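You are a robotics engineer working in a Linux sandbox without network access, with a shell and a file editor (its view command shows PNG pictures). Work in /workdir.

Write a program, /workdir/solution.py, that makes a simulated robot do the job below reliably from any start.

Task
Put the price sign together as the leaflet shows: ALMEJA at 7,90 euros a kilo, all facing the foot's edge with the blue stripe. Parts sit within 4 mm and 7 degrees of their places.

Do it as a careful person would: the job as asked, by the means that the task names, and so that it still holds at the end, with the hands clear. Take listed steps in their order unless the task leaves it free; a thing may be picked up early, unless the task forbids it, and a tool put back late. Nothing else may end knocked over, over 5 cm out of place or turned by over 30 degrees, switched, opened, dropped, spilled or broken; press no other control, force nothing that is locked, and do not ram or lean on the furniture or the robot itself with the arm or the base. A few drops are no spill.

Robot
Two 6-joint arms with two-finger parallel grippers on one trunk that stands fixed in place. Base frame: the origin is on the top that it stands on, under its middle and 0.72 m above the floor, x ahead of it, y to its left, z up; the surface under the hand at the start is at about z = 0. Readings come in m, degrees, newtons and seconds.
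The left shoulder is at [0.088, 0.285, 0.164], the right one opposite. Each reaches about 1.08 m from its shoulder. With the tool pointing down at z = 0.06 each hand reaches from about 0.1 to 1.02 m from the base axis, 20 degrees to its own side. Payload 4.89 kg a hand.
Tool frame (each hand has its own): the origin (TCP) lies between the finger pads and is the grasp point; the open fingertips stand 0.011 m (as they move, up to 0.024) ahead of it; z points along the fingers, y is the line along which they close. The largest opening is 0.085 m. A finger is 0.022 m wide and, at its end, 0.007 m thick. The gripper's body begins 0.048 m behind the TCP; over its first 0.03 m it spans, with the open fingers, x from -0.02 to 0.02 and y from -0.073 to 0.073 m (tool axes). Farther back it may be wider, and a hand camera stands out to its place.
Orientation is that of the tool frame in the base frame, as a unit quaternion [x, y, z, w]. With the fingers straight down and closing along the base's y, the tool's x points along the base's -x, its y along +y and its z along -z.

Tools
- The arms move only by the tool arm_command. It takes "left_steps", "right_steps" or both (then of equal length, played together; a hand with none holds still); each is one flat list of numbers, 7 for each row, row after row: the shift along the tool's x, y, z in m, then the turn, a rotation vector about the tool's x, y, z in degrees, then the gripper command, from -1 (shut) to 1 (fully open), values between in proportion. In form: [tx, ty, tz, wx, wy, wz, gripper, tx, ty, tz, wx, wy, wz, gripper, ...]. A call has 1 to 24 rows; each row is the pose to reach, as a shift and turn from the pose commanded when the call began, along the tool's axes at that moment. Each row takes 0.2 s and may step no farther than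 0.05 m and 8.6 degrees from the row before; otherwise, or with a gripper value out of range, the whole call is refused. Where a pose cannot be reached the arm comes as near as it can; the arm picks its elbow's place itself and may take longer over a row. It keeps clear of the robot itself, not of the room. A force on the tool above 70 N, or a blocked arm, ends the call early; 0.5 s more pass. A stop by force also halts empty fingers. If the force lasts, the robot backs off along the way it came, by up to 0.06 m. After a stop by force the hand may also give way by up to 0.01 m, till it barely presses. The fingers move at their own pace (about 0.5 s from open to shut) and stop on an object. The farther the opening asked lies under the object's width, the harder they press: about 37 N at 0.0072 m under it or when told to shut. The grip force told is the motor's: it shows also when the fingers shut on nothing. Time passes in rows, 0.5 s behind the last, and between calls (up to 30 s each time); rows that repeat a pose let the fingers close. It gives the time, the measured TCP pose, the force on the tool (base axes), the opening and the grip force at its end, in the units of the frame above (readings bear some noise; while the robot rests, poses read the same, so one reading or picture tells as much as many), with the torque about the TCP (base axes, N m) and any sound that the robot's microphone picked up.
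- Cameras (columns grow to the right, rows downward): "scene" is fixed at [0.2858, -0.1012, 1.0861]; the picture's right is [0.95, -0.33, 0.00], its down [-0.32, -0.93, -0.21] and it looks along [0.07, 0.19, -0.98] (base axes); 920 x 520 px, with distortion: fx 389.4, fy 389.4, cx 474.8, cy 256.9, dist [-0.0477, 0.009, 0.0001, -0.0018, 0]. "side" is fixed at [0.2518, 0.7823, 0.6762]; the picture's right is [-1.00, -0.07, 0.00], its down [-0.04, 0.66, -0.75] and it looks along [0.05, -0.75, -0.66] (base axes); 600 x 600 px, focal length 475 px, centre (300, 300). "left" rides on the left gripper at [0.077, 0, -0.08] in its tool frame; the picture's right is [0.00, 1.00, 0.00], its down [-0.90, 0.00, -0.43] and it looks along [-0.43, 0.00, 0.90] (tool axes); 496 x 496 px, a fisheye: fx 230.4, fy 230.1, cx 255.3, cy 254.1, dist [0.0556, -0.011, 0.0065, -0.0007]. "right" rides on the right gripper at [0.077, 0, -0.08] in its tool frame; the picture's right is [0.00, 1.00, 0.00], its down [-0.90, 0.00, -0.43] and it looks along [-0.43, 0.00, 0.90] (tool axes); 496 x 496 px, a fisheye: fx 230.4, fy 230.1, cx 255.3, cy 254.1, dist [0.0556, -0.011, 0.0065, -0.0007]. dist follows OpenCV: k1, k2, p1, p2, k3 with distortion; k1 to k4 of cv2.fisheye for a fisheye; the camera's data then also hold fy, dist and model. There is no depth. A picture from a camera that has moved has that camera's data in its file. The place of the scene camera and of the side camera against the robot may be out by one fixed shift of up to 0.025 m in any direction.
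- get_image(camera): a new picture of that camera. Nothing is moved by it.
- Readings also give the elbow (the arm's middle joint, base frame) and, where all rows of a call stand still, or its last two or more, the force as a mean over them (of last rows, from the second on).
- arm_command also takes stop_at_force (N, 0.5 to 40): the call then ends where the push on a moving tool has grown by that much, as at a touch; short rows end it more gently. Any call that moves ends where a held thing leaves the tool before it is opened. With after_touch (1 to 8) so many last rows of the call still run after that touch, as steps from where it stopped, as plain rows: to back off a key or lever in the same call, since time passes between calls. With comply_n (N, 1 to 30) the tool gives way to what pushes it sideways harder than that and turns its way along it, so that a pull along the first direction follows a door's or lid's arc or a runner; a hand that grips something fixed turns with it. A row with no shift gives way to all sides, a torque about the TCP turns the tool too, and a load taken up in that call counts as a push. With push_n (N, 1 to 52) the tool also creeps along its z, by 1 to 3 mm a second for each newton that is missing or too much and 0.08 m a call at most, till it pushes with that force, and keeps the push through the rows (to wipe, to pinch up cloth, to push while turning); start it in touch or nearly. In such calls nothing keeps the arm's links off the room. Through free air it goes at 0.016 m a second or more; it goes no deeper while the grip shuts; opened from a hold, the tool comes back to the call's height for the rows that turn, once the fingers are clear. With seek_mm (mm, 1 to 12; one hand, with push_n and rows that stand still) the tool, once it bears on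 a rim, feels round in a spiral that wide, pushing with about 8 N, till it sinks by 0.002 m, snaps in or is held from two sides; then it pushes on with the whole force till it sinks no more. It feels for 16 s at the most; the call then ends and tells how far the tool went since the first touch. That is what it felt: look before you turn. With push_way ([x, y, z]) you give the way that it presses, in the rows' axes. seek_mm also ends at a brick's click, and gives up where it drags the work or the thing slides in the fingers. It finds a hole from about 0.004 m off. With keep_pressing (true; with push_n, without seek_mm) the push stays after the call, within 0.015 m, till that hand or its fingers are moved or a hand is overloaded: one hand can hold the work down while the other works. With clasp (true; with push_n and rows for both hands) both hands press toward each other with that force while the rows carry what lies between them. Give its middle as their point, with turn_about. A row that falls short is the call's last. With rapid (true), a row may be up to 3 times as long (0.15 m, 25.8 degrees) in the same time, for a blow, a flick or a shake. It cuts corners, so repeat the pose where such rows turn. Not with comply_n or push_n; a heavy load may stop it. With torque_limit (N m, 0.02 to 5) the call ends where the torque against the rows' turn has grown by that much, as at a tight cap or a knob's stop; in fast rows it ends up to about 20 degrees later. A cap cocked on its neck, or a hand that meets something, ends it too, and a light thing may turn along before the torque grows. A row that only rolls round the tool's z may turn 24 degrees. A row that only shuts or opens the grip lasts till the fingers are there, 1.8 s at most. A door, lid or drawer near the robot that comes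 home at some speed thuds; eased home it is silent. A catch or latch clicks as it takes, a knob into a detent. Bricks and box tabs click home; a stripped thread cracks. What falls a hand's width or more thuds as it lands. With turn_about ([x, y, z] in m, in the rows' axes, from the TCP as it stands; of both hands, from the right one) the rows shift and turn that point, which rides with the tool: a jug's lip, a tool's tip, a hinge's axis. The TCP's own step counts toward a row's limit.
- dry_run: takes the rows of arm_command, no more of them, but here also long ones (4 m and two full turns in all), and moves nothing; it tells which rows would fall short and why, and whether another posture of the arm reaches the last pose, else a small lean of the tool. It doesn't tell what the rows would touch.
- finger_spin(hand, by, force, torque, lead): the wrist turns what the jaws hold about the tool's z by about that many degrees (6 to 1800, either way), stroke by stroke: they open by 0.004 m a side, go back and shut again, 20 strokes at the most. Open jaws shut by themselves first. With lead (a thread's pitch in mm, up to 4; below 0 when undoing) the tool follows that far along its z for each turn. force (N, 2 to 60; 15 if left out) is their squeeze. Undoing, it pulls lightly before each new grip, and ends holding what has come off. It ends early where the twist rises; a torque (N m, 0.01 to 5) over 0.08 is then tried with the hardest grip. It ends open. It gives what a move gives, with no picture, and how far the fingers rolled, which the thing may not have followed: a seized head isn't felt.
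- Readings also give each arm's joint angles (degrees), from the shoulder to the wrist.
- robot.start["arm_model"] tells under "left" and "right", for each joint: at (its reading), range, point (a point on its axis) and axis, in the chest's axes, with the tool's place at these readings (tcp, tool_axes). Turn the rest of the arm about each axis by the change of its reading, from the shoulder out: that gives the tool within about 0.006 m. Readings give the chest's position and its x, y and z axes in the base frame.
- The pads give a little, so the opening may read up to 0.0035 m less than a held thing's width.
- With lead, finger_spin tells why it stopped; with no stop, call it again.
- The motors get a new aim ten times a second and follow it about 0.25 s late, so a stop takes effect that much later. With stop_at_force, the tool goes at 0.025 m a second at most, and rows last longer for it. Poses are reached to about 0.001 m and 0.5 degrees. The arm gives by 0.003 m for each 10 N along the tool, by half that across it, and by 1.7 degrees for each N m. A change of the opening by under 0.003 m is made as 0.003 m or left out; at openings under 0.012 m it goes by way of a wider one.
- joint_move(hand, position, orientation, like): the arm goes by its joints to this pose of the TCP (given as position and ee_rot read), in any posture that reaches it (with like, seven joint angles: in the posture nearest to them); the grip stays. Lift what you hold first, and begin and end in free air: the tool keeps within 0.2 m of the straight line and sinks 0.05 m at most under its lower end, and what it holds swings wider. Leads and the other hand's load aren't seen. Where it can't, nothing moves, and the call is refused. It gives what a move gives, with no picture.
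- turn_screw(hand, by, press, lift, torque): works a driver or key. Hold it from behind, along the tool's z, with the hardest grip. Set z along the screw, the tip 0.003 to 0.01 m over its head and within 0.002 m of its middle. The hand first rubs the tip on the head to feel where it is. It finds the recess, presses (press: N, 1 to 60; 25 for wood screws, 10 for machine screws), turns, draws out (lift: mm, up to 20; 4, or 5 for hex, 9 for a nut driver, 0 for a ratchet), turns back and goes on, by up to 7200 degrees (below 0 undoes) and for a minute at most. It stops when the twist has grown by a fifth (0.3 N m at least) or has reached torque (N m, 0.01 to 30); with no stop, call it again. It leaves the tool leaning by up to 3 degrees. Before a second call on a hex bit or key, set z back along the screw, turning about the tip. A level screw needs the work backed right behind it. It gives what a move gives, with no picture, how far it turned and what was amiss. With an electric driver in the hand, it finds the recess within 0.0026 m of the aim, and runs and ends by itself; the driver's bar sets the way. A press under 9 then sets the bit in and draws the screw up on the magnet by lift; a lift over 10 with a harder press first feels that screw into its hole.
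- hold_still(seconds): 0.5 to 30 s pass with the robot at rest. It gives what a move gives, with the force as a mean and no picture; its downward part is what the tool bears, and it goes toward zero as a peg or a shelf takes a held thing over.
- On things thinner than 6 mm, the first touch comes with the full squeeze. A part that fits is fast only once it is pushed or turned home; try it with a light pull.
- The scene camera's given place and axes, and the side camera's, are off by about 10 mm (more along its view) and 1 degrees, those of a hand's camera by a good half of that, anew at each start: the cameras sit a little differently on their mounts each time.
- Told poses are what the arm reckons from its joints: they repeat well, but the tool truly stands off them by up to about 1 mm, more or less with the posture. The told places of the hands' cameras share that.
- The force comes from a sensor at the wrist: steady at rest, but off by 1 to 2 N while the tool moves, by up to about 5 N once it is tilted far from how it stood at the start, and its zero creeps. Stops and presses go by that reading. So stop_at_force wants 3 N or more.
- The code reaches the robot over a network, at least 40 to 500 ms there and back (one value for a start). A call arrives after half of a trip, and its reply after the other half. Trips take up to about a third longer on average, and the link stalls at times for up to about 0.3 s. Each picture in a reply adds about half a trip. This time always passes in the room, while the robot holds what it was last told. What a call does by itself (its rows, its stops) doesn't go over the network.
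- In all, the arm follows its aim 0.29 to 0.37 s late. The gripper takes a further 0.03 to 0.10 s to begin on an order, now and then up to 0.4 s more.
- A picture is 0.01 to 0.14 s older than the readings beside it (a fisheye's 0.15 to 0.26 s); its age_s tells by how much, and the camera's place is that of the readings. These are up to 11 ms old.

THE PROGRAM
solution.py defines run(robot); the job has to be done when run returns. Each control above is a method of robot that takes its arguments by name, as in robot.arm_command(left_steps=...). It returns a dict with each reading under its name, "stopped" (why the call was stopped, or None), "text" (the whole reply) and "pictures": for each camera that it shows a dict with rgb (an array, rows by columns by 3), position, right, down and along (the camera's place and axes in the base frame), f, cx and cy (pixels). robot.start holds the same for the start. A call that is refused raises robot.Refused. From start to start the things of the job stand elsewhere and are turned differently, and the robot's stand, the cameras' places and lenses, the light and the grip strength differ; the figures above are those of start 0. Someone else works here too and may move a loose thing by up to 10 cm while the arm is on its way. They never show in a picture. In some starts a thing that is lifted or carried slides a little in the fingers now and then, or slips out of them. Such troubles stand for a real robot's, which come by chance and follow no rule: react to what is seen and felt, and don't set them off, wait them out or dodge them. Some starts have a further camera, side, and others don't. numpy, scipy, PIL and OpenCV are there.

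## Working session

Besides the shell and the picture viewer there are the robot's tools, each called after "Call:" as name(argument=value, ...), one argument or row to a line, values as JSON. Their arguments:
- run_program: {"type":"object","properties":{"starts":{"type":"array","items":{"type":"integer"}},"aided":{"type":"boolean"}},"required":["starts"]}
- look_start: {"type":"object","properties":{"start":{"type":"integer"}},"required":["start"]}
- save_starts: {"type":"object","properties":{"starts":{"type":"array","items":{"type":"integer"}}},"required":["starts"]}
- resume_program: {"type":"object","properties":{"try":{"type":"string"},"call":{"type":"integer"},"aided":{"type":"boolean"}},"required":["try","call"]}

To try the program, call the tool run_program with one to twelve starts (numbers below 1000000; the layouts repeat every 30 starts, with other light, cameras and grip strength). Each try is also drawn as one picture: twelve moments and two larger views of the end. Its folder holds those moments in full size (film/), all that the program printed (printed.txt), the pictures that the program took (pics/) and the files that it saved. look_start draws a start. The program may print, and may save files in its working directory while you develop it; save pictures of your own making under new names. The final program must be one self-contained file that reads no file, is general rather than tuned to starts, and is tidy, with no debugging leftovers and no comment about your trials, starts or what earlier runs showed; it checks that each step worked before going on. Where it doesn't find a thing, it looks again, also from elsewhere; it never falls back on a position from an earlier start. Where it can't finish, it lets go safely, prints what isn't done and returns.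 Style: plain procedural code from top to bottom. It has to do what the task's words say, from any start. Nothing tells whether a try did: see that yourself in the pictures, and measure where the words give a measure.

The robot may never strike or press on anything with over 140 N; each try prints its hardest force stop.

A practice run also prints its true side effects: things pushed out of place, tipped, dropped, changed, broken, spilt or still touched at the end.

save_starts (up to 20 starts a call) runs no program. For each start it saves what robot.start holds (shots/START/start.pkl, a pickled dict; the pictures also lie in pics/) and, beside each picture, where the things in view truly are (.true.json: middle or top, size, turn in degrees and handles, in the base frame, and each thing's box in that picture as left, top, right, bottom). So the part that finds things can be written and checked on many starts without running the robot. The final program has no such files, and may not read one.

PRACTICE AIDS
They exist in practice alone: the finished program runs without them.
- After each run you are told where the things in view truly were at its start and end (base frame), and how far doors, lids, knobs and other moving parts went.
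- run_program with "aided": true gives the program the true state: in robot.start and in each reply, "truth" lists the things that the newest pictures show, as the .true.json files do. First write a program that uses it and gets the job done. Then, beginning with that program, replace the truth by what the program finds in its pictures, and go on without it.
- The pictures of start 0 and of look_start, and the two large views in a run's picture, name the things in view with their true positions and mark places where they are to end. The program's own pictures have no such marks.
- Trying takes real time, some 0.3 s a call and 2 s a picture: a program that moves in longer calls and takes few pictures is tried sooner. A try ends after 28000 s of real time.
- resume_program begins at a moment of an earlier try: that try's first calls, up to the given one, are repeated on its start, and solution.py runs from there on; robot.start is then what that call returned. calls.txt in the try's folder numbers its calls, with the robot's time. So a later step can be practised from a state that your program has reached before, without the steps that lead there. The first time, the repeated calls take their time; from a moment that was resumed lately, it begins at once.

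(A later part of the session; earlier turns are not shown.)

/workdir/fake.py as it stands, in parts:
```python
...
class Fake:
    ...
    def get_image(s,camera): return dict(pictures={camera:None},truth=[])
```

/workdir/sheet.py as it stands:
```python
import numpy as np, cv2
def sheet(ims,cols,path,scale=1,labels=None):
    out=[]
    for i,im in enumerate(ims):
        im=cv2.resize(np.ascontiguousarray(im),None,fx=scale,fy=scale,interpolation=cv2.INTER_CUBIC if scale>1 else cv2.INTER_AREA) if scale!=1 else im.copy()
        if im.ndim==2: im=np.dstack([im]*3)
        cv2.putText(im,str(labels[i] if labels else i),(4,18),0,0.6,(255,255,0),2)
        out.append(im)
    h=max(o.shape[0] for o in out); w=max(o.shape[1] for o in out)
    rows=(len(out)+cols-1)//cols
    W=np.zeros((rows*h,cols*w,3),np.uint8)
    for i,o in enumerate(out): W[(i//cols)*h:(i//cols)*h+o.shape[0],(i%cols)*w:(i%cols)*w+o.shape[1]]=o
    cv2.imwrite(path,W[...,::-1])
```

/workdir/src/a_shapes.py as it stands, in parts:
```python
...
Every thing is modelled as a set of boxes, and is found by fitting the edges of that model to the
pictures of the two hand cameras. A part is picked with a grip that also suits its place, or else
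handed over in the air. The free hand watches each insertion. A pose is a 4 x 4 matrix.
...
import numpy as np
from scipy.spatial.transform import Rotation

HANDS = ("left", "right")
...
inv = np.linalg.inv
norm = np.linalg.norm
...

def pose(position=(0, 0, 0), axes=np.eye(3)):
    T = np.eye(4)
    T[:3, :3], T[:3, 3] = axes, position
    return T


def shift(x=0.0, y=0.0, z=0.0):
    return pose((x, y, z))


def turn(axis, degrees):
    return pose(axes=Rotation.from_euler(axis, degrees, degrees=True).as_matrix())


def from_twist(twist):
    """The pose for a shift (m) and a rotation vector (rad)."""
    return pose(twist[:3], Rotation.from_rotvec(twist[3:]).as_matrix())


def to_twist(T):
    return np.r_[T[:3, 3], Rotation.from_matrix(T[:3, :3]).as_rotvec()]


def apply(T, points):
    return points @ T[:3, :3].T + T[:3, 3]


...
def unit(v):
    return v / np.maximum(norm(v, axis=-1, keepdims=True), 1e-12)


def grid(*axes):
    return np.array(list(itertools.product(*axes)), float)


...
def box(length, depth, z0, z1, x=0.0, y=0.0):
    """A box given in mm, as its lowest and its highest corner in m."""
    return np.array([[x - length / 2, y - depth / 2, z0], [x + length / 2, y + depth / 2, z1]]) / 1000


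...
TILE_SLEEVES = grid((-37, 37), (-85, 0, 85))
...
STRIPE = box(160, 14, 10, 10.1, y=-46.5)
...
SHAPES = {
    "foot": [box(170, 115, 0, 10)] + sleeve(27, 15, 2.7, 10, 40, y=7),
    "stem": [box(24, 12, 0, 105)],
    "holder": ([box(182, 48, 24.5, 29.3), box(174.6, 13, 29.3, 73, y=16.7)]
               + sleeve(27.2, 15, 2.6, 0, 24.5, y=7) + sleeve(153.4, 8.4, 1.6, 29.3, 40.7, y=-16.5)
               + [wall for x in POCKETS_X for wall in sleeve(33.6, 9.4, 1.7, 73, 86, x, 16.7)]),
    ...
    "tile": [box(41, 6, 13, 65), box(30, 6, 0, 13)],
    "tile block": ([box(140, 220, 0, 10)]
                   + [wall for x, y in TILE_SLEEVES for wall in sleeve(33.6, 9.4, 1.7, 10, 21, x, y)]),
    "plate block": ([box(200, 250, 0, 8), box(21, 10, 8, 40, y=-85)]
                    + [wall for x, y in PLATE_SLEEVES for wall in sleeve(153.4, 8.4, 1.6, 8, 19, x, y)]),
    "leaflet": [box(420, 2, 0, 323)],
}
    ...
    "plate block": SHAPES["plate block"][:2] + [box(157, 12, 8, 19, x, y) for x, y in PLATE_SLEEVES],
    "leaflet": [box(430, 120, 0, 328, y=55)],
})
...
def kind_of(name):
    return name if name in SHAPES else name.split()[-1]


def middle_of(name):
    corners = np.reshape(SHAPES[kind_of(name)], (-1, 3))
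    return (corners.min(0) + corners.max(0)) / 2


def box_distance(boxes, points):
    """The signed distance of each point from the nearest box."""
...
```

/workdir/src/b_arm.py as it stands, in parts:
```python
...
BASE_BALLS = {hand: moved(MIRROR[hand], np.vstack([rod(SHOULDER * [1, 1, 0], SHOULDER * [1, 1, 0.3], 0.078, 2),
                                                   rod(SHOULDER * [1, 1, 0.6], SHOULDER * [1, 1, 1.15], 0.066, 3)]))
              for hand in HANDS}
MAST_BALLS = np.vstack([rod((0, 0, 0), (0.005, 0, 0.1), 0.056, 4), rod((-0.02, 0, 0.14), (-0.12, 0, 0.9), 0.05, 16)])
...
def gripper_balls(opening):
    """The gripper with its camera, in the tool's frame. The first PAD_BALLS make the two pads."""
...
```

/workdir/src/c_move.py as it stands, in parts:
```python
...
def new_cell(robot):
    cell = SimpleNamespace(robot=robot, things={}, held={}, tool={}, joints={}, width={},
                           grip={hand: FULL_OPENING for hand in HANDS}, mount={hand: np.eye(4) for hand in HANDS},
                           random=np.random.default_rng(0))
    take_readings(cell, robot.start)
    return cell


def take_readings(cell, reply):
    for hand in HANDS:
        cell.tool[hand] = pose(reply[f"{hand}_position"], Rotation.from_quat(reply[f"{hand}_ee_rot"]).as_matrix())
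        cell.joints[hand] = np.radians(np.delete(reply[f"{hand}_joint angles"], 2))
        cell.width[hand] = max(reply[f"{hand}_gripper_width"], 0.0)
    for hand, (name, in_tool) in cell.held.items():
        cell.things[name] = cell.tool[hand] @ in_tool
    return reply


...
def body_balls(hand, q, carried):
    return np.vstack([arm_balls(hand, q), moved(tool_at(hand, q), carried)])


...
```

View /workdir/tmp/s.png

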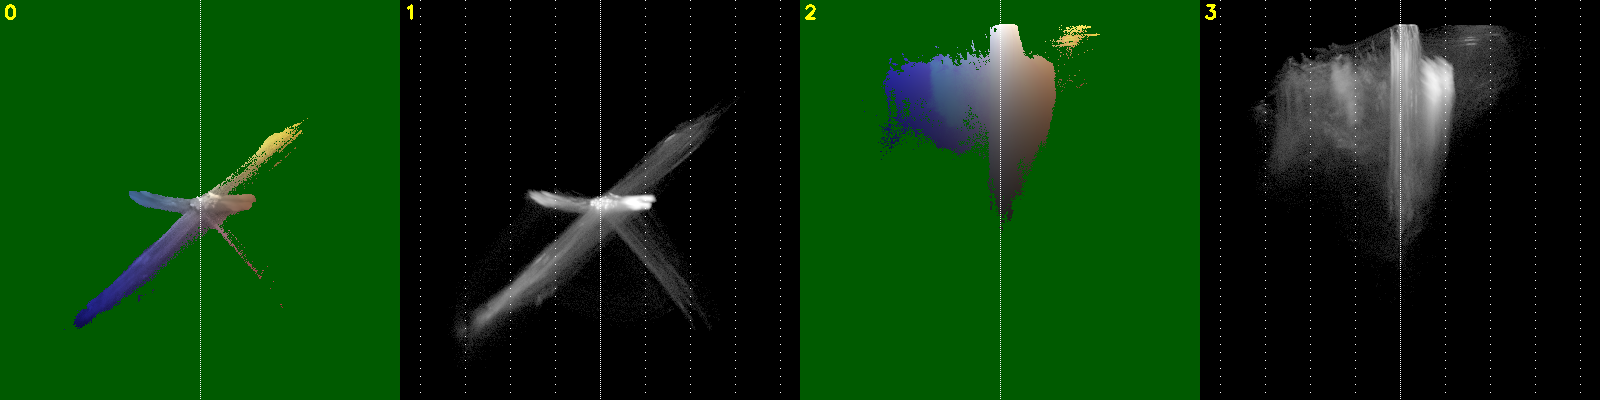

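```bash
cd /workdir && cat > src/d_see.py <<'E'


# ---------------------------------------------------------------- seeing

def ramp(x, zero, one):
    return np.clip((x - zero) / (one - zero), 0, 1)


def colour_maps(rgb):
    """How well each pixel matches each colour, from 0 to 1. The table's brown gives the white balance."""
    smooth = cv2.GaussianBlur(rgb.astype(np.float32), (0, 0), 0.6)
    r, g, b = np.log(smooth + 8).transpose(2, 0, 1)
    warm, purple, bright = r - b, r + b - 2 * g, smooth.max(2)
    brown = (np.abs(warm - 0.45) < 0.2) & (np.abs(purple) < 0.15) & (bright > 70)
    if brown.sum() > 5000:
        warm, purple = warm - np.median(warm[brown]) + 0.43, purple - np.median(purple[brown]) + 0.03
    plain = ramp(np.abs(purple), 0.3, 0.18)
    blue = ramp(purple, 0.12, 0.4) * ramp(warm, -0.15, -0.4)
    return {"table": plain * ramp(warm, 0.2, 0.34) * ramp(bright, 40, 60),
            "grey": plain * ramp(np.abs(warm), 0.34, 0.2) * ramp(bright, 50, 80),
            "black": ramp(bright, 105, 65) * ramp(np.abs(warm), 0.45, 0.25),
            "blue": blue,
            "red": ramp(purple, 0.25, 0.55) * ramp(warm, 0.3, 0.6),
            "yellow": ramp(purple, -0.15, -0.4) * ramp(warm, 0.3, 0.6)}


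def colour_of(name):
    special = {"holder": "blue", "kg tile": "red", "yellow plate": "yellow"}
    return special.get(name, "black" if kind_of(name) == "tile" else "grey")


def look(cell, hand):
    """Takes a picture with this hand's camera. Its slack is how far the arm stood off its told pose."""
    picture = take_readings(cell, cell.robot.get_image(camera=hand))["pictures"][hand]
    axes = Rotation.from_matrix(np.c_[picture["right"], picture["down"], picture["along"]]).as_matrix()
    robot = [body_balls(h, cell.joints[h], gripper_balls(cell.width[h])) for h in HANDS]
    return SimpleNamespace(
        hand=hand, lens=picture, told=pose(picture["position"], axes), slack=np.eye(4),
        image=cv2.GaussianBlur(np.sqrt(255 * picture["rgb"].astype(np.float32)), (0, 0), 0.5),
        colours=colour_maps(picture["rgb"]), robot=np.vstack([*robot, *BASE_BALLS.values(), MAST_BALLS]))


def camera_of(cell, view):
    return view.told @ cell.mount[view.hand] @ view.slack


def project(lens, points):
    """The pixels of points given in the frame of a fisheye camera."""
    radius = np.maximum(np.hypot(points[..., 0], points[..., 1]), 1e-9)
    angle = np.arctan2(radius, points[..., 2])
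    scale = angle * np.polyval([*lens["dist"][::-1], 1], angle ** 2) / radius
    return points[..., :2] * scale[..., None] * [lens["f"], lens["fy"]] + [lens["cx"], lens["cy"]]


def sample(image, pixels):
    """The image's values at these pixels (..., 2)."""
    flat = pixels.reshape(-1, 2).astype(np.float32)
    rows = np.resize(flat, (len(flat) // 1024 + 1, 1024, 2))
    values = cv2.remap(image, rows, None, cv2.INTER_LINEAR).reshape(-1, *image.shape[2:])
    return values[:len(flat)].reshape(pixels.shape[:-1] + image.shape[2:])


def rays_hit(boxes, origin, targets, beyond=False):
    """Which rays from the origin meet one of the boxes before their targets, or also beyond them."""
    way = (targets - origin).astype(np.float32)
    way[np.abs(way) < 1e-9] = 1e-9
    corners = (np.array(boxes) + [[2e-5], [-2e-5]] - origin).astype(np.float32)
    enter, leave = 0, np.inf if beyond else 1 - 3e-4 / norm(way, axis=1)[:, None]
    for axis in range(3):
        a, b = corners[:, 0, axis] / way[:, axis, None], corners[:, 1, axis] / way[:, axis, None]
        enter, leave = np.maximum(enter, np.minimum(a, b)), np.minimum(leave, np.maximum(a, b))
    return (enter < leave).any(1)


def in_sight(camera, points, robot, things):
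    """Which points lie within a camera's picture and behind neither these robot balls nor these things."""
    eye = camera[:3, 3]
    rays, distances = unit(points - eye), norm(points - eye, axis=1)
    seen = rays @ camera[:3, 2] > np.cos(0.94)
    ranges = norm(robot[:, :3] - eye, axis=1)
    sines = (robot[:, 3] + 0.0015) / ranges
    directions = unit(robot[:, :3] - eye)
    near = (sines < 1) & (directions @ camera[:3, 2] > -0.3)
    behind = ((rays[seen] @ directions[near].T > np.sqrt(1 - sines[near] ** 2))
              & (distances[seen, None] > (ranges - robot[:, 3])[near]))
    seen[seen] = ~behind.any(1)
    for name, T in things.items():
        to_middle, size = apply(T, middle_of(name)) - eye, norm(extent_of(name)) / 2
        along = np.clip(rays @ to_middle, 0, distances)
        close = seen & (norm(rays * along[:, None] - to_middle, axis=1) < size)
        if close.any():
            seen[close] = ~rays_hit(SHAPES[kind_of(name)], apply(inv(T), eye), apply(inv(T), points[close]))
    return seen


def edge_points(boxes, painted=()):
    """Points along the creases of a shape and round its painted patches, with their edges' directions."""
    rows = []
    for index, (low, high) in enumerate([*boxes, *painted]):
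        for axis in np.nonzero(high - low > 0.0025)[0]:
            count = int(np.ceil((high - low)[axis] / 0.002))
            along, u, v = np.roll(np.eye(3), -axis, axis=0)
            for a, b in grid((0, 1), (0, 1)):
                points = low + (high - low) * (a * u + b * v + np.outer((np.arange(count) + 0.5) / count, along))
                filled = sum(box_distance(boxes, points + 1e-5 * (i * u + j * v)) < 0 for i, j in grid((-1, 1), (-1, 1)))
                keep = filled % 2 == 1 if index < len(boxes) else filled == 0
                rows += [[*point, *along] for point in points[keep]]
    return np.array(rows)


EDGES = {kind: edge_points(boxes, [STRIPE] if kind == "foot" else []) for kind, boxes in SHAPES.items()}


def visible_edges(cell, view, name, things):
    """The edge points of a thing that a view shows, the way across each, and whether it is on the outline.
    On the outline, the way across leads out of the thing."""
    camera, T, boxes = camera_of(cell, view), things[name], SHAPES[kind_of(name)]
    eye = apply(inv(T), camera[:3, 3])
    pixel = norm(eye - middle_of(name)) / view.lens["f"]
    edges = EDGES[kind_of(name)][::max(1, int(4 * pixel / 0.002), len(EDGES[kind_of(name)]) // 700)]
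    edges = edges[in_sight(camera, apply(T, edges[:, :3]), view.robot, things)]
    points, across = edges[:, :3], unit(np.cross(edges[:, 3:], edges[:, :3] - eye))
    ahead, back = (rays_hit(boxes, eye, points + side * 1.5 * pixel * across, beyond=True) for side in (1, -1))
    return points, edges[:, 3:], across * np.where(ahead, -1, 1)[:, None], ahead != back


def edge_evidence(cell, view, name, T, edges, blur):
    """Searches the picture across each edge point. Returns the offsets (pixels) and the strengths of the
    edges found there, and how each point's offset changes with twists of the thing and of the camera."""
    points, along, across, outline = edges
    to_camera = inv(camera_of(cell, view)) @ T
    R, local = to_camera[:3, :3], apply(to_camera, points)
    pixels = project(view.lens, local)
    slopes = np.stack([project(view.lens, local + 1e-6 * step) - pixels for step in np.eye(3)], axis=2) * 1e6
    tangent = unit(np.einsum("nij,nj->ni", slopes, along @ R.T))
    normal = tangent[:, ::-1] * [-1, 1]
    normal *= np.sign(np.einsum("ni,nij,nj->n", normal, slopes, across @ R.T))[:, None]
    pull = np.einsum("ni,nij->nj", normal, slopes)
    by_thing = np.c_[pull @ R, np.cross(points - middle_of(name), pull @ R)]
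    by_camera = -np.c_[pull, np.cross(local, pull)]

    step = max(0.5, blur / 6)
    offsets = step * np.arange(-np.ceil(2.5 * blur / step) - 4, np.ceil(2.5 * blur / step) + 5)
    lines = pixels[:, None] + offsets[:, None] * normal[:, None]
    profile = sum(sample(view.image, lines + side * tangent[:, None]) for side in (-1.2, 0, 1.2)) / 3
    contrast = norm(profile[:, 4:-2] - profile[:, 2:-4], axis=2)
    before, here, after = contrast[:, :-2], contrast[:, 1:-1], contrast[:, 2:]
    found = offsets[4:-4] + step / 2 * (before - after) / np.minimum(before - 2 * here + after, -1e-6)
    strength = ((here >= before) & (here > after)) * ramp(here, 2.5, 16)
    own = sample(view.colours[colour_of(name)], lines)
    colour_step = outline[:, None] * np.maximum(own[:, :-8] + own[:, 1:-7] - own[:, 7:-1] - own[:, 8:], 0) / 2
    strength *= np.maximum(colour_step, min(0.5, 0.4 / blur ** 2))
    return np.where(strength > 0, found, 0), strength, by_thing, by_camera


def leeway(shift_mm, tilt_degrees, height_mm=None, yaw_degrees=None):
    """How far off a pose may be: level shift, tilt, height and yaw (standard deviations)."""
    height_mm = shift_mm if height_mm is None else height_mm
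    yaw_degrees = tilt_degrees if yaw_degrees is None else yaw_degrees
    return np.r_[np.array([shift_mm, shift_mm, height_mm]) / 1000, np.radians([tilt_degrees, tilt_degrees, yaw_degrees])]


def fit(cell, views, things, leeways, blurs, slack=None, mounts=None):
    """Moves the things named in leeways till their edges match the views, searching from the first blur
    (pixels) down to the last. Given a leeway, the views' slacks and the cameras' mounts are fitted too."""
    blocks = {name: k for k, name in enumerate([*leeways, *HANDS, *range(len(views))])}
    information = np.zeros((len(blocks), 6, 6))
    for name, k in blocks.items():
        spread = leeways.get(name, mounts if name in HANDS else slack)
        axes = np.kron(np.eye(2), things[name][:3, :3]) if name in leeways else np.eye(6)
        information[k] = axes.T @ np.diag(np.full(6, 1e16) if spread is None else spread ** -2.0) @ axes
    prior = block_diag(*information)
    total = np.zeros((len(blocks), 6))
    if slack is not None:
        total[len(blocks) - len(views):] = [to_twist(view.slack) for view in views]

    for blur in blurs:
        terms = []
        for (index, view), name in itertools.product(enumerate(views), leeways):
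            edges = visible_edges(cell, view, name, things)
            if len(edges[0]) > 5:
                found, strength, by_thing, by_camera = edge_evidence(cell, view, name, things[name], edges, blur)
                columns = (6 * np.array([blocks[name], blocks[view.hand], blocks[index]])[:, None] + np.arange(6)).ravel()
                terms.append((found, strength, np.c_[by_thing, by_camera, by_camera], columns))
        change = np.zeros(total.size)
        for _ in range(5):
            matrix, vector = prior.copy(), -prior @ total.ravel()
            for found, strength, slopes, columns in terms:
                chances = strength * np.exp(-0.5 * ((found - (slopes @ change[columns])[:, None]) / blur) ** 2)
                weights = 0.25 / blur ** 2 / (chances.sum(1) + 0.08)
                matrix[np.ix_(columns, columns)] += slopes.T @ (slopes * (weights * chances.sum(1))[:, None])
                vector[columns] += slopes.T @ (weights * (chances * found).sum(1))
            change = np.linalg.solve(matrix, vector)
        total += change.reshape(-1, 6)
        for name, twist in zip(blocks, change.reshape(-1, 6)):
            if name in leeways:
                things[name] = things[name] @ pose(middle_of(name)) @ from_twist(twist) @ pose(-middle_of(name))
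            elif name in HANDS:
                cell.mount[name] = cell.mount[name] @ from_twist(twist)
            else:
                views[name].slack = views[name].slack @ from_twist(twist)
E
python - <<'E'
import re
p='/workdir/src/a_shapes.py'; s=open(p).read()
s=s.replace("from scipy.spatial.transform import Rotation","from scipy.linalg import block_diag\nfrom scipy.spatial.transform import Rotation")
s=s.replace('''def middle_of(name):
    corners = np.reshape(SHAPES[kind_of(name)], (-1, 3))
    return (corners.min(0) + corners.max(0)) / 2
''','''BOUNDS = {kind: (np.min(boxes, axis=(0, 1)), np.max(boxes, axis=(0, 1))) for kind, boxes in SHAPES.items()}


def middle_of(name):
    return sum(BOUNDS[kind_of(name)]) / 2


def extent_of(name):
    low, high = BOUNDS[kind_of(name)]
    return high - low
''')
open(p,'w').write(s)
E
cat > dev.py <<'E'
import glob,pickle,numpy as np,cv2,sys,time,copy,os
from sheet import sheet
exec(compile(''.join(open(f).read() for f in sorted(glob.glob('/workdir/src/*.py'))),'sol','exec'),globals())
def reply_of(v):
    r={}
    for h in HANDS:
        r[h+'_position']=v['tool'][h][:3,3]; r[h+'_ee_rot']=Rotation.from_matrix(v['tool'][h][:3,:3]).as_quat()
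        r[h+'_joint angles']=np.insert(np.degrees(v['joints'][h]),2,0); r[h+'_gripper_width']=v['width'][h]
    r['pictures']={v['hand']:v['cam']}; return r
def load_views(V):
    rb=SimpleNamespace(start=reply_of(V[0])); cell=new_cell(rb); views=[]
    for v in V:
        rb.get_image=lambda camera: reply_of(v)
        views.append(look(cell,v['hand']))
    return cell,views
def load_survey(s):
    V=pickle.load(open(f'/workdir/runs/007_start{s}/survey.pkl','rb')); cell,views=load_views(V)
    return cell,views,{t['name']:t for v in V for t in v['truth']}
def overlay(cell,view,things,names=None,scale=1,box=None,gamma=0.8):
    im=cv2.resize((255*(view.lens['rgb']/255.)**gamma).astype(np.uint8),None,fx=scale,fy=scale,interpolation=cv2.INTER_CUBIC)
    for n in names or things:
        P,_,_,o=visible_edges(cell,view,n,things)
        uv=project(view.lens,apply(inv(camera_of(cell,view))@things[n],P))
        for u,k in zip((uv+0.5)*scale-0.5,o): cv2.circle(im,(int(u[0]*16),int(u[1]*16)),10,(0,255,0) if k else (255,0,255),-1,cv2.LINE_AA,4)
    return im if box is None else im[int(box[1]*scale):int(box[3]*scale),int(box[0]*scale):int(box[2]*scale)]
def crop(cell,view,things,name,size=300,r=None,draw=True):
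    c=project(view.lens,apply(inv(camera_of(cell,view))@things[name],middle_of(name)))
    d=norm(apply(things[name],middle_of(name))-camera_of(cell,view)[:3,3]); r=r or max(20,0.65*norm(extent_of(name))/d*230)
    sc=size/(2*r); im=overlay(cell,view,things if draw else {},scale=sc)
    return cv2.getRectSubPix(im,(size,size),tuple(float(x) for x in c*sc))
def classes(view):
    pal=dict(table=(160,110,60),grey=(200,200,200),black=(0,120,0),blue=(0,0,255),red=(255,0,0),yellow=(255,255,0))
    return np.clip(sum(view.colours[k][...,None]*np.array(c) for k,c in pal.items()),0,255).astype(np.uint8)
E
cat > s4.py <<'E'
from dev import *
ims=[]
for s,k in((0,2),(3,1),(10,5),(11,0),(19,5),(25,3),(4,6),(20,7)):
    cell,views,tr=load_survey(s); ims.append(classes(views[k])[20:400])
sheet(ims,4,'tmp/s.png',0.8)
E
time python s4.py
```

```text
real	0m2.550s
user	0m2.441s
sys	0m0.252s
```

View /workdir/tmp/s.png

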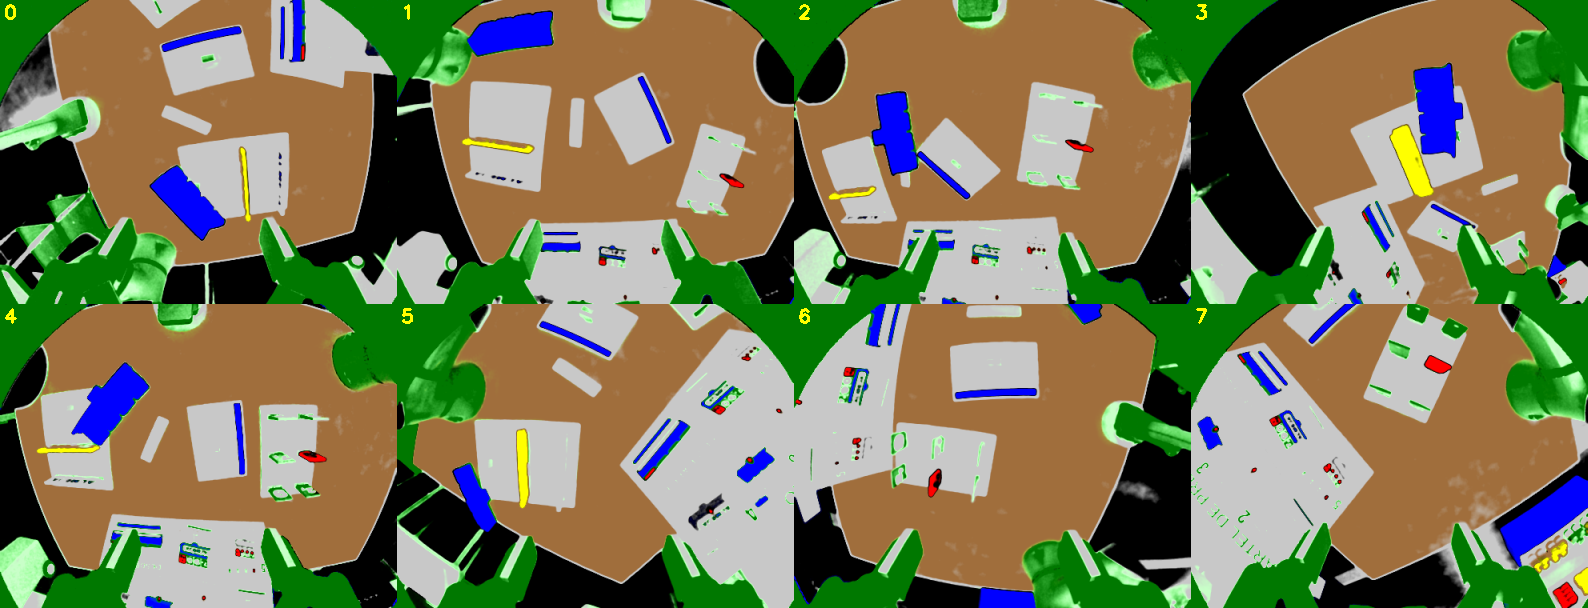

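```bash
cd /workdir && cat > src/e_find.py <<'E'


# ---------------------------------------------------------------- finding things

MAP_STEP = 0.005
MAP_X, MAP_Y = np.arange(-0.05, 0.85, MAP_STEP), np.arange(-0.85, 0.85, MAP_STEP)
COARSE, FINE = (6, 4, 2.5, 1.5, 1), (1.5, 1, 0.7, 0.5)
SLACK = leeway(0.4, 0.06)
MOUNTS = leeway(6, 0.6)
ON_TABLE = leeway(30, 0.01, 0.3, 10)
LOOSE = leeway(15, 15)

# The ways in which a thing may rest.
RESTS = {"foot": [np.eye(4)], "tile block": [np.eye(4)], "plate block": [np.eye(4)], "leaflet": [turn("x", -35)],
         "stem": [turn("x", 90), turn("y", 90), np.eye(4)],
         "holder": [turn("x", roll) for roll in range(0, 360, 30)],
         "plate": [turn("x", roll) for roll in (-90, 90, 0)],
         "tile": [turn("x", roll) for roll in (-90, 90, -45, 45)]}
FLAT = ("foot", "tile block", "plate block")


def colours_at(cell, view, colour, points):
    return sample(view.colours[colour], project(view.lens, apply(inv(camera_of(cell, view)), points)))


def top_view(cell, views, colour, height, things):
    """A map of the level at this height: 1 where the views show the colour, -1 where they show bare table."""
    points = grid(MAP_X, MAP_Y, [height])
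    evidence, count = np.zeros(len(points)), np.zeros(len(points))
    for view in views:
        camera = camera_of(cell, view)
        seen = norm(points - camera[:3, 3], axis=1) < 0.65
        seen[seen] = in_sight(camera, points[seen], view.robot, things)
        evidence[seen] += colours_at(cell, view, colour, points[seen]) - colours_at(cell, view, "table", points[seen])
        count[seen] += 1
    return (evidence / (count + 0.3)).reshape(len(MAP_X), -1).astype(np.float32)


def guesses(cell, views, name, things, each):
    """Rough poses of a thing: for each way to rest, the best matches of its footprint with the top view."""
    kind = kind_of(name)
    level = top_view(cell, views, colour_of(name), 0.035 if kind == "holder" else 0.009, things)
    found = []
    for rest in RESTS[kind]:
        corners = apply(rest, np.vstack([grid(*zip(*corner_pair)) for corner_pair in SHAPES[kind]]))
        low, high = corners.min(0), corners.max(0)
        half, centred = (high - low)[:2] / 2, shift(*-(low + high)[:2] / 2, -low[2]) @ rest
        reach = np.arange(-1 - int((norm(half) + 0.02) / MAP_STEP), 2 + int((norm(half) + 0.02) / MAP_STEP)) * MAP_STEP
        yaws, matches = np.arange(0, 180, 5), []
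        for yaw in yaws:
            beyond = (np.abs(grid(reach, reach) @ turn("z", yaw)[:2, :2]) - half).max(1).reshape(len(reach), -1)
            inside, ring = beyond < 0, (beyond > 0.002) & (beyond < 0.016)
            matches.append(cv2.filter2D(level, -1, inside / inside.sum() - ring / ring.sum(), borderType=cv2.BORDER_CONSTANT))
        best = np.max(matches, axis=0)
        for _ in range(each):
            i, j = np.unravel_index(best.argmax(), best.shape)
            yaw = yaws[np.argmax([match[i, j] for match in matches])]
            found += [(best[i, j], shift(MAP_X[i], MAP_Y[j]) @ turn("z", yaw + half_turn) @ centred) for half_turn in (0, 180)]
            best[max(i - 6, 0):i + 7, max(j - 6, 0):j + 7] = -2
    found.sort(key=lambda guess: -guess[0])
    return [T for match, T in found if match > 0.5 * found[0][0]]


def agreement(cell, views, name, things):
    """How well the views bear out a thing's pose, from 0 to 1."""
    support, count = 0.0, 12.0
    for view in views:
        edges = visible_edges(cell, view, name, things)
        if len(edges[0]) > 5:
            found, strength, _, _ = edge_evidence(cell, view, name, things[name], edges, 1.0)
            support += (strength * np.exp(-0.5 * found ** 2)).max(1).sum()
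            count += np.where(edges[3], 1, 0.4).sum()
    return support / count


def best_views(cell, views, name, things, count):
    """The views that show most of a thing."""
    return sorted(views, key=lambda view: -len(visible_edges(cell, view, name, things)[0]))[:count]


def best_fit(cell, views, name, things, poses, spread, blurs):
    """Fits a thing from each of these poses. Returns the best agreement and its pose."""
    results = [(0.0, None)]
    for T in poses:
        trial = {**things, name: T}
        near = best_views(cell, views, name, trial, 4)
        fit(cell, near, trial, {name: spread}, blurs)
        results.append((agreement(cell, near, name, trial), trial[name]))
    return max(results, key=lambda result: result[0])
E
cat > s5.py <<'E'
from dev import *
TN={'foot':'sign foot','stem':'sign stem','holder':'tile holder','leaflet':'leaflet','tile block':'tile block','plate block':'plate block'}
def err(n,T,tr):
    t=tr[TN[n]]; c=apply(T,middle_of(n)); yaw=np.degrees(np.arctan2(T[1,0],T[0,0])); tilt=np.degrees(np.arccos(np.clip(T[2,2],-1,1)))
    return f"{np.round((c-t['centre'])*1000,1)} yaw {(yaw-t['yaw']+180)%360-180:.1f} tilt {tilt:.1f}/{t['tilt']}"
if __name__=='__main__':
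  for s in map(int,sys.argv[1:]):
    cell,views,tr=load_survey(s); t0=time.time()
    things={n:guesses(cell,views,n,{},1)[0] for n in FLAT}
    print(s,'guess',round(time.time()-t0,1),[err(n,things[n],tr) for n in FLAT])
    fit(cell,views,things,{n:ON_TABLE for n in FLAT},COARSE,SLACK,MOUNTS)
    print('  cal',round(time.time()-t0,1),[np.round(to_twist(cell.mount[h])*1000,1) for h in HANDS])
    things={}
    for n in ('leaflet',)+FLAT+('holder','stem'):
        G=guesses(cell,views,n,things,1 if n=='holder' else 2)
        sc,T=best_fit(cell,views,n,things,G,ON_TABLE if n in FLAT else LOOSE,((20,12,8) if n=='leaflet' else ())+COARSE)
        things[n]=T
        print('  ',n,len(G),round(sc,2),err(n,T,tr),round(time.time()-t0,1))
    pickle.dump((things,cell.mount),open(f'tmp/found{s}.pkl','wb'))
    sheet([overlay(cell,v,things) for v in views],4,f'tmp/s{s}.png',0.9)
E
export OMP_NUM_THREADS=1; python s5.py 0 1
```

```text
0 guess 0.9 ['[-1. -6.  0.] yaw -180.0 tilt 0.0/0', '[-0.  -3.  -0.5] yaw 178.0 tilt 0.0/0', '[ 3. -3.  0.] yaw -179.0 tilt 0.0/0']
  cal 1.2 [array([ 0.7, -1.4, 11.4, -3.6,  7.7,  0.7]), array([ 4.4,  1.2, -5.7, -1.1,  0.5, -0.5])]
   leaflet 4 0.16 [-269.4   22.8  -29.1] yaw 10.0 tilt 30.8/0 1.8
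   foot 4 0.54 [ 0.3  0.  -0. ] yaw -0.6 tilt 0.0/0 2.3
   tile block 4 0.23 [ 103.5 -491.6   -0.7] yaw -118.2 tilt 0.0/0 2.9
   plate block 4 0.51 [ 1.5 -0.9 -0.1] yaw -0.1 tilt 0.0/0 3.5
   holder 24 0.63 [ 0.1 -0.9 -0.3] yaw 0.3 tilt 60.8/59 6.6
   stem 12 0.8 [-0.6 -0.4 -1.3] yaw -0.6 tilt 90.3/90 7.5
1 guess 0.9 ['[ 4. -2.  0.] yaw -177.0 tilt 0.0/0', '[ 6.  -2.  -0.5] yaw -180.0 tilt 0.0/0', '[-51. 515.   0.] yaw -150.0 tilt 0.0/0']
  cal 1.1 [array([-0.9,  1.9,  2.2, 10.3,  8.6,  7.7]), array([-7.4, -9. , -1.9, -3.3, 10.3,  8.3])]
   leaflet 4 0.78 [-17.   -1.9  13.1] yaw 0.2 tilt 29.2/0 1.7
   foot 4 0.71 [ 0.4 -0.6 -0.2] yaw -0.3 tilt 0.0/0 2.2
   tile block 4 0.6 [ 0.4 -0.2 -0.2] yaw -179.9 tilt 0.0/0 2.8
   plate block 4 0.54 [ 0.5 -1.9 -0. ] yaw -0.4 tilt 0.0/0 3.4
   holder 24 0.62 [ 0.3 -0.4 -1.3] yaw -0.1 tilt 0.2/0 6.8
   stem 12 0.63 [ 0.4 -3.3  0.7] yaw -0.4 tilt 93.6/90 7.7
```

View /workdir/tmp/s1.png

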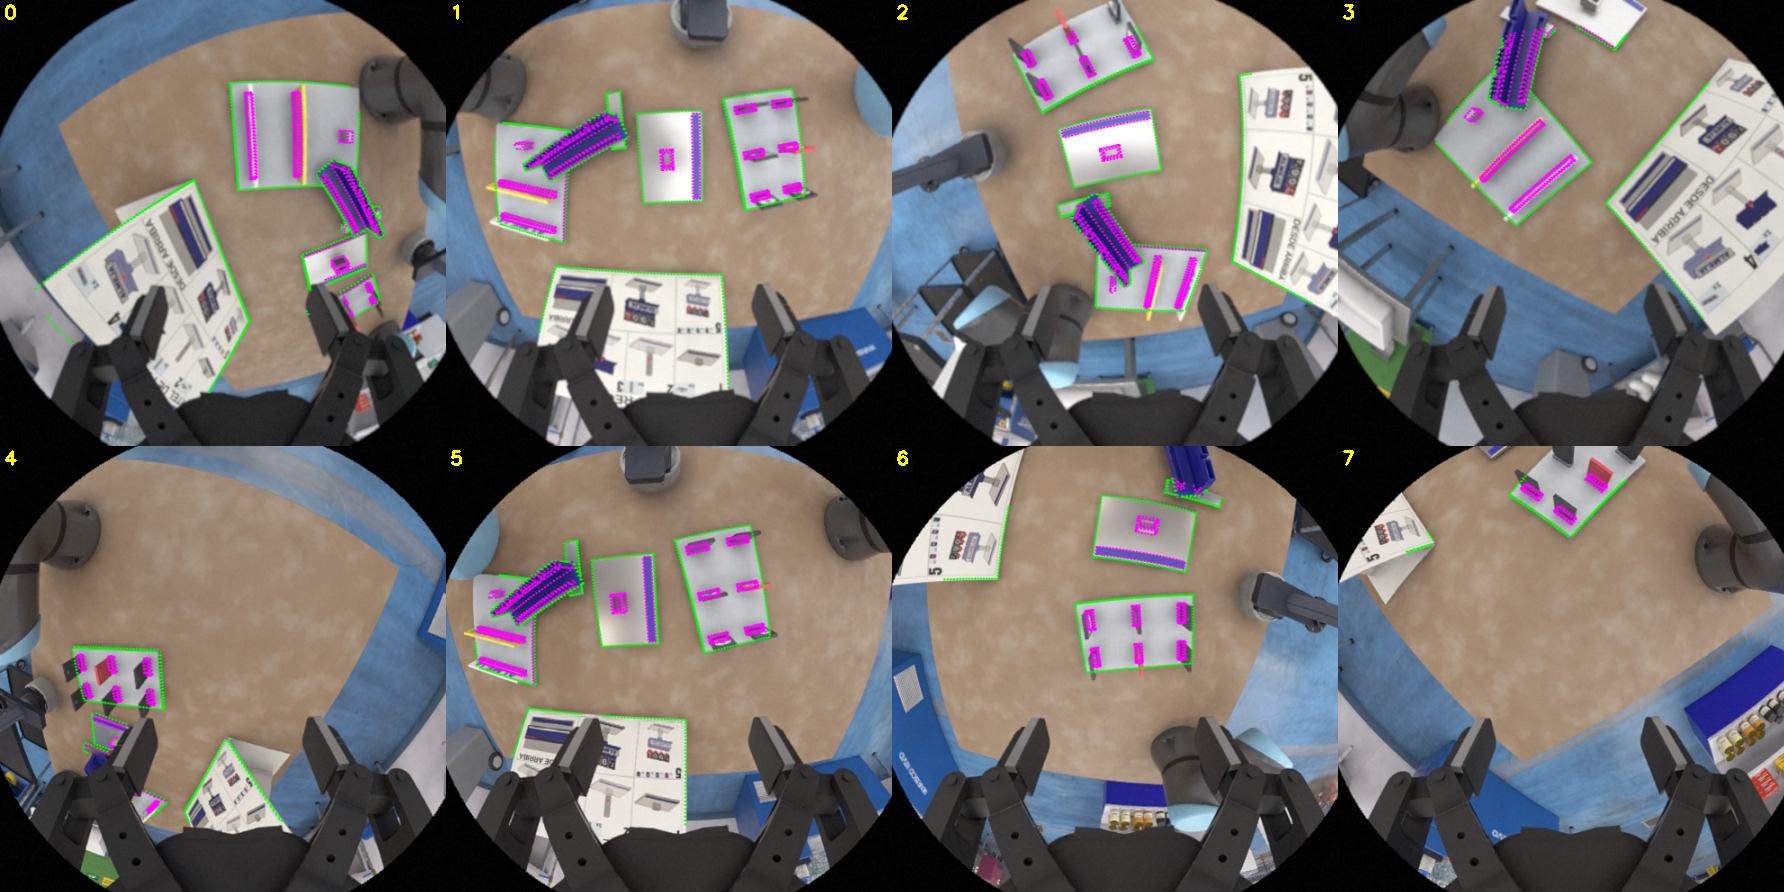

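```bash
cd /workdir && python - <<'E'
p='/workdir/src/a_shapes.py'; s=open(p).read()
s=s.replace('"leaflet": [box(420, 2, 0, 323)]','"leaflet": [box(420, 2, 0, 297)]').replace('[box(430, 120, 0, 328, y=55)]','[box(430, 170, -10, 305, y=80)]')
open(p,'w').write(s)
p='/workdir/src/e_find.py'; s=open(p).read()
s=s.replace('turn("x", -35)','turn("x", -30)').replace('0.035 if kind == "holder" else 0.009','{"holder": 0.035, "tile": 0.014}.get(kind, 0.006)')
open(p,'w').write(s)
E
cat > s5.py <<'E'
from dev import *
TN={'foot':'sign foot','stem':'sign stem','holder':'tile holder','leaflet':'leaflet','tile block':'tile block','plate block':'plate block'}
def err(n,T,tr):
    t=tr[TN[n]]; c=apply(T,middle_of(n)); yaw=np.degrees(np.arctan2(T[1,0],T[0,0])); tilt=np.degrees(np.arccos(np.clip(T[2,2],-1,1)))
    return f"{np.round((c-t['centre'])*1000).astype(int)} y{(yaw-t['yaw']+180)%360-180:.0f} t{tilt:.0f}/{t['tilt']}"
if __name__=='__main__':
  for s in map(int,sys.argv[1:]):
    cell,views,tr=load_survey(s); t0=time.time()
    things={n:guesses(cell,views,n,{},1)[0] for n in FLAT}
    fit(cell,views,things,{n:ON_TABLE for n in FLAT},COARSE,SLACK,MOUNTS)
    things={}; out=[]
    for n in FLAT+('leaflet','holder','stem'):
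        G=guesses(cell,views,n,things,1 if n=='holder' else 2)
        sc,T=best_fit(cell,views,n,things,G,ON_TABLE if n in FLAT else LOOSE,((20,12,8) if n=='leaflet' else ())+COARSE)
        things[n]=T
        out.append(f"{n[:5]} {sc:.2f} {err(n,T,tr)}")
    print(s,' | '.join(out),round(time.time()-t0,1),flush=True)
    pickle.dump((things,cell.mount),open(f'tmp/found{s}.pkl','wb'))
    sheet([overlay(cell,v,things) for v in views],4,f'tmp/s{s}.png',0.9)
E
export OMP_NUM_THREADS=1; python s5.py 0 1 2 3 4 8 > tmp/a.txt & python s5.py 10 11 13 19 20 25 > tmp/b.txt; wait; cat tmp/a.txt tmp/b.txt
```

```text
0 foot 0.57 [0 0 0] y-1 t0/0 | tile  0.64 [ 0  1 -1] y-0 t0/0 | plate 0.57 [ 2 -1  0] y-0 t0/0 | leafl 0.74 [-20   4   4] y0 t31/0 | holde 0.64 [ 0 -1 -1] y0 t61/59 | stem 0.80 [-1  0 -1] y-1 t90/90 8.6
1 foot 0.71 [ 0 -1  0] y-0 t0/0 | tile  0.60 [0 0 0] y-180 t0/0 | plate 0.54 [ 0 -2  0] y-0 t0/0 | leafl 0.76 [-23  -1   5] y0 t30/0 | holde 0.62 [ 0  0 -1] y-0 t0/0 | stem 0.64 [ 0 -4  0] y-0 t93/90 8.6
2 foot 0.71 [ 0 -1  0] y-0 t0/0 | tile  0.67 [ 1 -1  0] y0 t0/0 | plate 0.64 [ 0 -2  1] y0 t0/0 | leafl 0.81 [-20   1   3] y-0 t31/0 | holde 0.71 [1 0 3] y0 t82/82 | stem 0.82 [-1 -1  3] y-0 t88/90 8.4
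3 foot 0.68 [0 1 0] y-0 t0/0 | tile  0.58 [0 1 0] y-180 t0/0 | plate 0.63 [ 1 -1  0] y-0 t0/0 | leafl 0.71 [-21   0  -1] y1 t30/0 | holde 0.66 [0 0 2] y0 t126/127 | stem 0.75 [ 1 -2  1] y180 t92/90 7.9
4 foot 0.72 [-1  1  0] y0 t0/0 | tile  0.61 [0 1 0] y-0 t0/0 | plate 0.73 [-1  0  0] y0 t0/0 | leafl 0.68 [-22   1  -2] y0 t30/0 | holde 0.68 [ 0  0 -1] y0 t1/0 | stem 0.68 [-1  1  0] y-1 t90/90 8.3
8 foot 0.68 [-2 -1  0] y0 t0/0 | tile  0.63 [ 0  0 -1] y-0 t0/0 | plate 0.74 [ 0 -1  0] y-0 t0/0 | leafl 0.69 [-22  -3   0] y0 t30/0 | holde 0.67 [0 0 1] y0 t74/74 | stem 0.59 [-1 -1  0] y0 t89/90 8.0
10 foot 0.65 [0 0 0] y0 t0/0 | tile  0.60 [-1  2  0] y180 t0/0 | plate 0.68 [ 1 -1  0] y0 t0/0 | leafl 0.68 [-21  -1  -1] y1 t30/0 | holde 0.71 [ 0  0 -2] y0 t113/115 | stem 0.53 [309 -13  -6] y-168 t93/90 8.3
11 foot 0.49 [0 1 0] y0 t0/0 | tile  0.60 [-2  0  0] y-179 t0/0 | plate 0.34 [ 3 -2  0] y1 t0/0 | leafl 0.65 [-23   5   5] y0 t30/0 | holde 0.43 [2 2 7] y0 t90/91 | stem 0.69 [  1  -8 -14] y-180 t90/90 8.5
13 foot 0.50 [-1 -2  0] y0 t0/0 | tile  0.63 [-1  0  0] y-180 t0/0 | plate 0.47 [-3  1  0] y-1 t0/0 | leafl 0.54 [-22  -2  -1] y-0 t29/0 | holde 0.52 [-5  2  2] y-1 t79/82 | stem 0.62 [  1  -9 -14] y-0 t92/90 8.3
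19 foot 0.71 [-1  2  0] y-0 t0/0 | tile  0.66 [ 0  1 -1] y0 t0/0 | plate 0.67 [ 0 -1  0] y0 t0/0 | leafl 0.66 [-19   2   3] y0 t31/0 | holde 0.69 [ 0  0 -1] y1 t94/95 | stem 0.74 [ 0  0 -2] y-0 t90/90 8.1
20 foot 0.62 [0 0 0] y-0 t0/0 | tile  0.63 [ 0  1 -1] y180 t0/0 | plate 0.67 [0 0 0] y-0 t0/0 | leafl 0.73 [-19   0   2] y-1 t32/0 | holde 0.64 [ 0  0 -1] y-0 t90/91 | stem 0.79 [ 0 -2 -2] y0 t88/90 7.8
25 foot 0.62 [ 1 -1  0] y0 t0/0 | tile  0.59 [1 1 0] y180 t0/0 | plate 0.58 [ 1 -1  0] y0 t0/0 | leafl 0.72 [-21   1   4] y-0 t31/0 | holde 0.66 [ 0 -5 -3] y0 t92/94 | stem 0.58 [ 315 -100    4] y-135 t86/90 7.1
```

```bash
cd /workdir && cat > s6.py <<'E'
from s5 import *
for s in map(int,sys.argv[1:]):
  for blurs in (COARSE,(12,9)+COARSE):
    cell,views,tr=load_survey(s); t0=time.time()
    things={}
    for n in FLAT: things[n]=guesses(cell,views,n,things,1)[0]
    if blurs==COARSE: print(s,[err(n,things[n],tr) for n in FLAT])
    fit(cell,views,things,{n:ON_TABLE for n in FLAT},blurs,SLACK,MOUNTS)
    print('   ',[np.round(to_twist(cell.mount[h])*1000,1) for h in HANDS],[round(agreement(cell,views,n,things),2) for n in FLAT])
E
export OMP_NUM_THREADS=1; python s6.py 0 1 2 11 13 25
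```

```text
0 ['[-1 -6  0] y-180 t0/0', '[ 0 -3  0] y178 t0/0', '[ 8 -3  0] y-179 t0/0']
    [array([ 0.8, -1.4, 11.5, -3.6,  7.5,  0.8]), array([ 4.6,  1.3, -5.7, -0.9,  0.6, -0.9])] [np.float64(0.4), np.float64(0.63), np.float64(0.37)]
    [array([ 1. , -1.3, 11.6, -3.6,  7. ,  0.4]), array([ 5.4,  1.4, -5.6, -1. ,  0.4, -1.9])] [np.float64(0.41), np.float64(0.63), np.float64(0.37)]
1 ['[ 4 -2  0] y-177 t0/0', '[ 1 -2  0] y-180 t0/0', '[  4 -10   0] y-180 t0/0']
    [array([-4.4, -1.3,  1.8,  2.6, 15.9, 12.7]), array([-8.6, -8.3, -1. ,  0.1, 11.5, 10.5])] [np.float64(0.5), np.float64(0.59), np.float64(0.37)]
    [array([-4.3, -1.3,  1.8,  2.5, 15.7, 12.6]), array([-8.6, -8.3, -1. ,  0.1, 11.6, 10.5])] [np.float64(0.51), np.float64(0.59), np.float64(0.37)]
2 ['[-3 -3  0] y178 t0/0', '[-5 -3  0] y-175 t0/0', '[ 2 -8  0] y-177 t0/0']
    [array([ 2.9,  6.7,  3.1, -7.1,  7.3, -3. ]), array([ 1.3, -0.8,  0.8,  0.9,  2.1,  6.7])] [np.float64(0.5), np.float64(0.67), np.float64(0.42)]
    [array([ 2.9,  6.7,  3.2, -7.2,  7.3, -3. ]), array([ 1.3, -0.9,  0.8,  0.9,  2. ,  6.7])] [np.float64(0.5), np.float64(0.67), np.float64(0.42)]
11 ['[ 0 -3  0] y-179 t0/0', '[ 0 -1  0] y-180 t0/0', '[1 3 0] y178 t0/0']
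    [array([ 7.6, -2.7,  0.9, -3.3, -2.1, -1.7]), array([ -0.1,  -3.9,  -4.6, -14. ,   3.1,   8.8])] [np.float64(0.46), np.float64(0.6), np.float64(0.41)]
    [array([ 7.7, -2.8,  0.9, -3.4, -2.2, -1.7]), array([ -0.1,  -4. ,  -4.6, -14.1,   3.1,   8.8])] [np.float64(0.46), np.float64(0.6), np.float64(0.41)]
13 ['[-4 -1  0] y179 t0/0', '[-6 -2  0] y-180 t0/0', '[-7  1  0] y-180 t0/0']
    [array([-3.3, -6.3, 15.2, -8.4,  3.7,  0.1]), array([ 2.3,  7. , -3.3, -9.5,  8. ,  2.9])] [np.float64(0.47), np.float64(0.64), np.float64(0.42)]
    [array([-3.1, -6.8, 15.1, -9.3,  3.3, -0.2]), array([  1.6,   6.7,  -3.7, -10.1,   9.1,   3.4])] [np.float64(0.35), np.float64(0.63), np.float64(0.41)]
25 ['[ 1 -4  0] y0 t0/0', '[-1 -4 -1] y-178 t0/0', '[-5 -6  0] y-178 t0/0']
    [array([  1.7,   0.2,   8.5, -14.1,  -0.5,  -0.9]), array([ 0.3, -3.6, -0.7,  4. , 12.1,  4.4])] [np.float64(0.6), np.float64(0.59), np.float64(0.55)]
    [array([  1.6,   0.1,   8.4, -14.2,  -0.4,  -0.9]), array([ 0.3, -3.5, -0.7,  4.1, 12.2,  4.4])] [np.float64(0.6), np.float64(0.59), np.float64(0.55)]
```

```bash
cd /workdir && cat >> src/e_find.py <<'E'


def face_picture(cell, view, name, things):
    """The front of a tile or plate as a view shows it, a pixel for each mm, and how many pixels it took up."""
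    low, high = SHAPES[kind_of(name)][0]
    heights, widths = np.arange(high[2] - 0.003, low[2] + 0.002, -0.001), np.arange(low[0] + 0.002, high[0] - 0.001, 0.001)
    points = apply(things[name], grid(heights, [low[1]], widths)[:, ::-1])
    camera = camera_of(cell, view)
    pixels = project(view.lens, apply(inv(camera), points)).reshape(len(heights), -1, 2)
    area = cv2.contourArea(pixels[[0, 0, -1, -1], [0, -1, -1, 0]].astype(np.float32))
    whole = in_sight(camera, points[::7], view.robot, things).mean() > 0.9
    return sample(view.image, pixels), area * whole
E
cat > s7.py <<'E'
from s5 import *
ims=[]
for s in map(int,sys.argv[1:]):
    cell,views,tr=load_survey(s); t0=time.time()
    things={}
    for n in FLAT: things[n]=guesses(cell,views,n,things,1)[0]
    fit(cell,views,things,{n:ON_TABLE for n in FLAT},COARSE,SLACK,MOUNTS)
    B=things['tile block']
    if B[0,1]<0: B=things['tile block']=B@turn('z',180)
    out=[]
    for k,(x,y) in enumerate(TILE_SLEEVES):
        r=[best_fit(cell,views,n,things,[B@shift(x/1000,y/1000,0.011)],leeway(1.5,6,1,2),(2.5,)+FINE) for n in ('x tile','kg tile')]
        n='kg tile' if r[1][0]>r[0][0] else f'{k} tile'; things[n]=max(r,key=lambda r:r[0])[1]
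        im,a=max((face_picture(cell,v,n,things) for v in views),key=lambda r:r[1]); ims.append(np.clip(im,0,255).astype(np.uint8))
        out.append(f"{r[0][0]:.2f}/{r[1][0]:.2f} {a:.0f}")
    print(s,out)
sheet(ims,12,'tmp/s.png',3,['']*99)
E
export OMP_NUM_THREADS=1; python s7.py 0 2 4 8 19 25
```

```text
0 ['0.63/0.37 106', '0.38/0.76 218', '0.61/0.35 278', '0.70/0.36 139', '0.68/0.34 250', '0.65/0.32 310']
2 ['0.52/0.35 59', '0.35/0.73 184', '0.66/0.39 237', '0.54/0.36 77', '0.67/0.37 212', '0.71/0.36 282']
4 ['0.53/0.31 110', '0.31/0.61 224', '0.56/0.32 259', '0.53/0.34 100', '0.60/0.32 256', '0.59/0.32 302']
8 ['0.67/0.39 0', '0.33/0.65 0', '0.64/0.35 102', '0.67/0.35 0', '0.49/0.33 0', '0.52/0.34 120']
19 ['0.53/0.34 46', '0.36/0.65 145', '0.63/0.38 196', '0.57/0.36 42', '0.58/0.36 169', '0.64/0.35 232']
25 ['0.53/0.28 10', '0.30/0.58 149', '0.63/0.32 269', '0.49/0.26 0', '0.49/0.31 187', '0.59/0.30 281']
```

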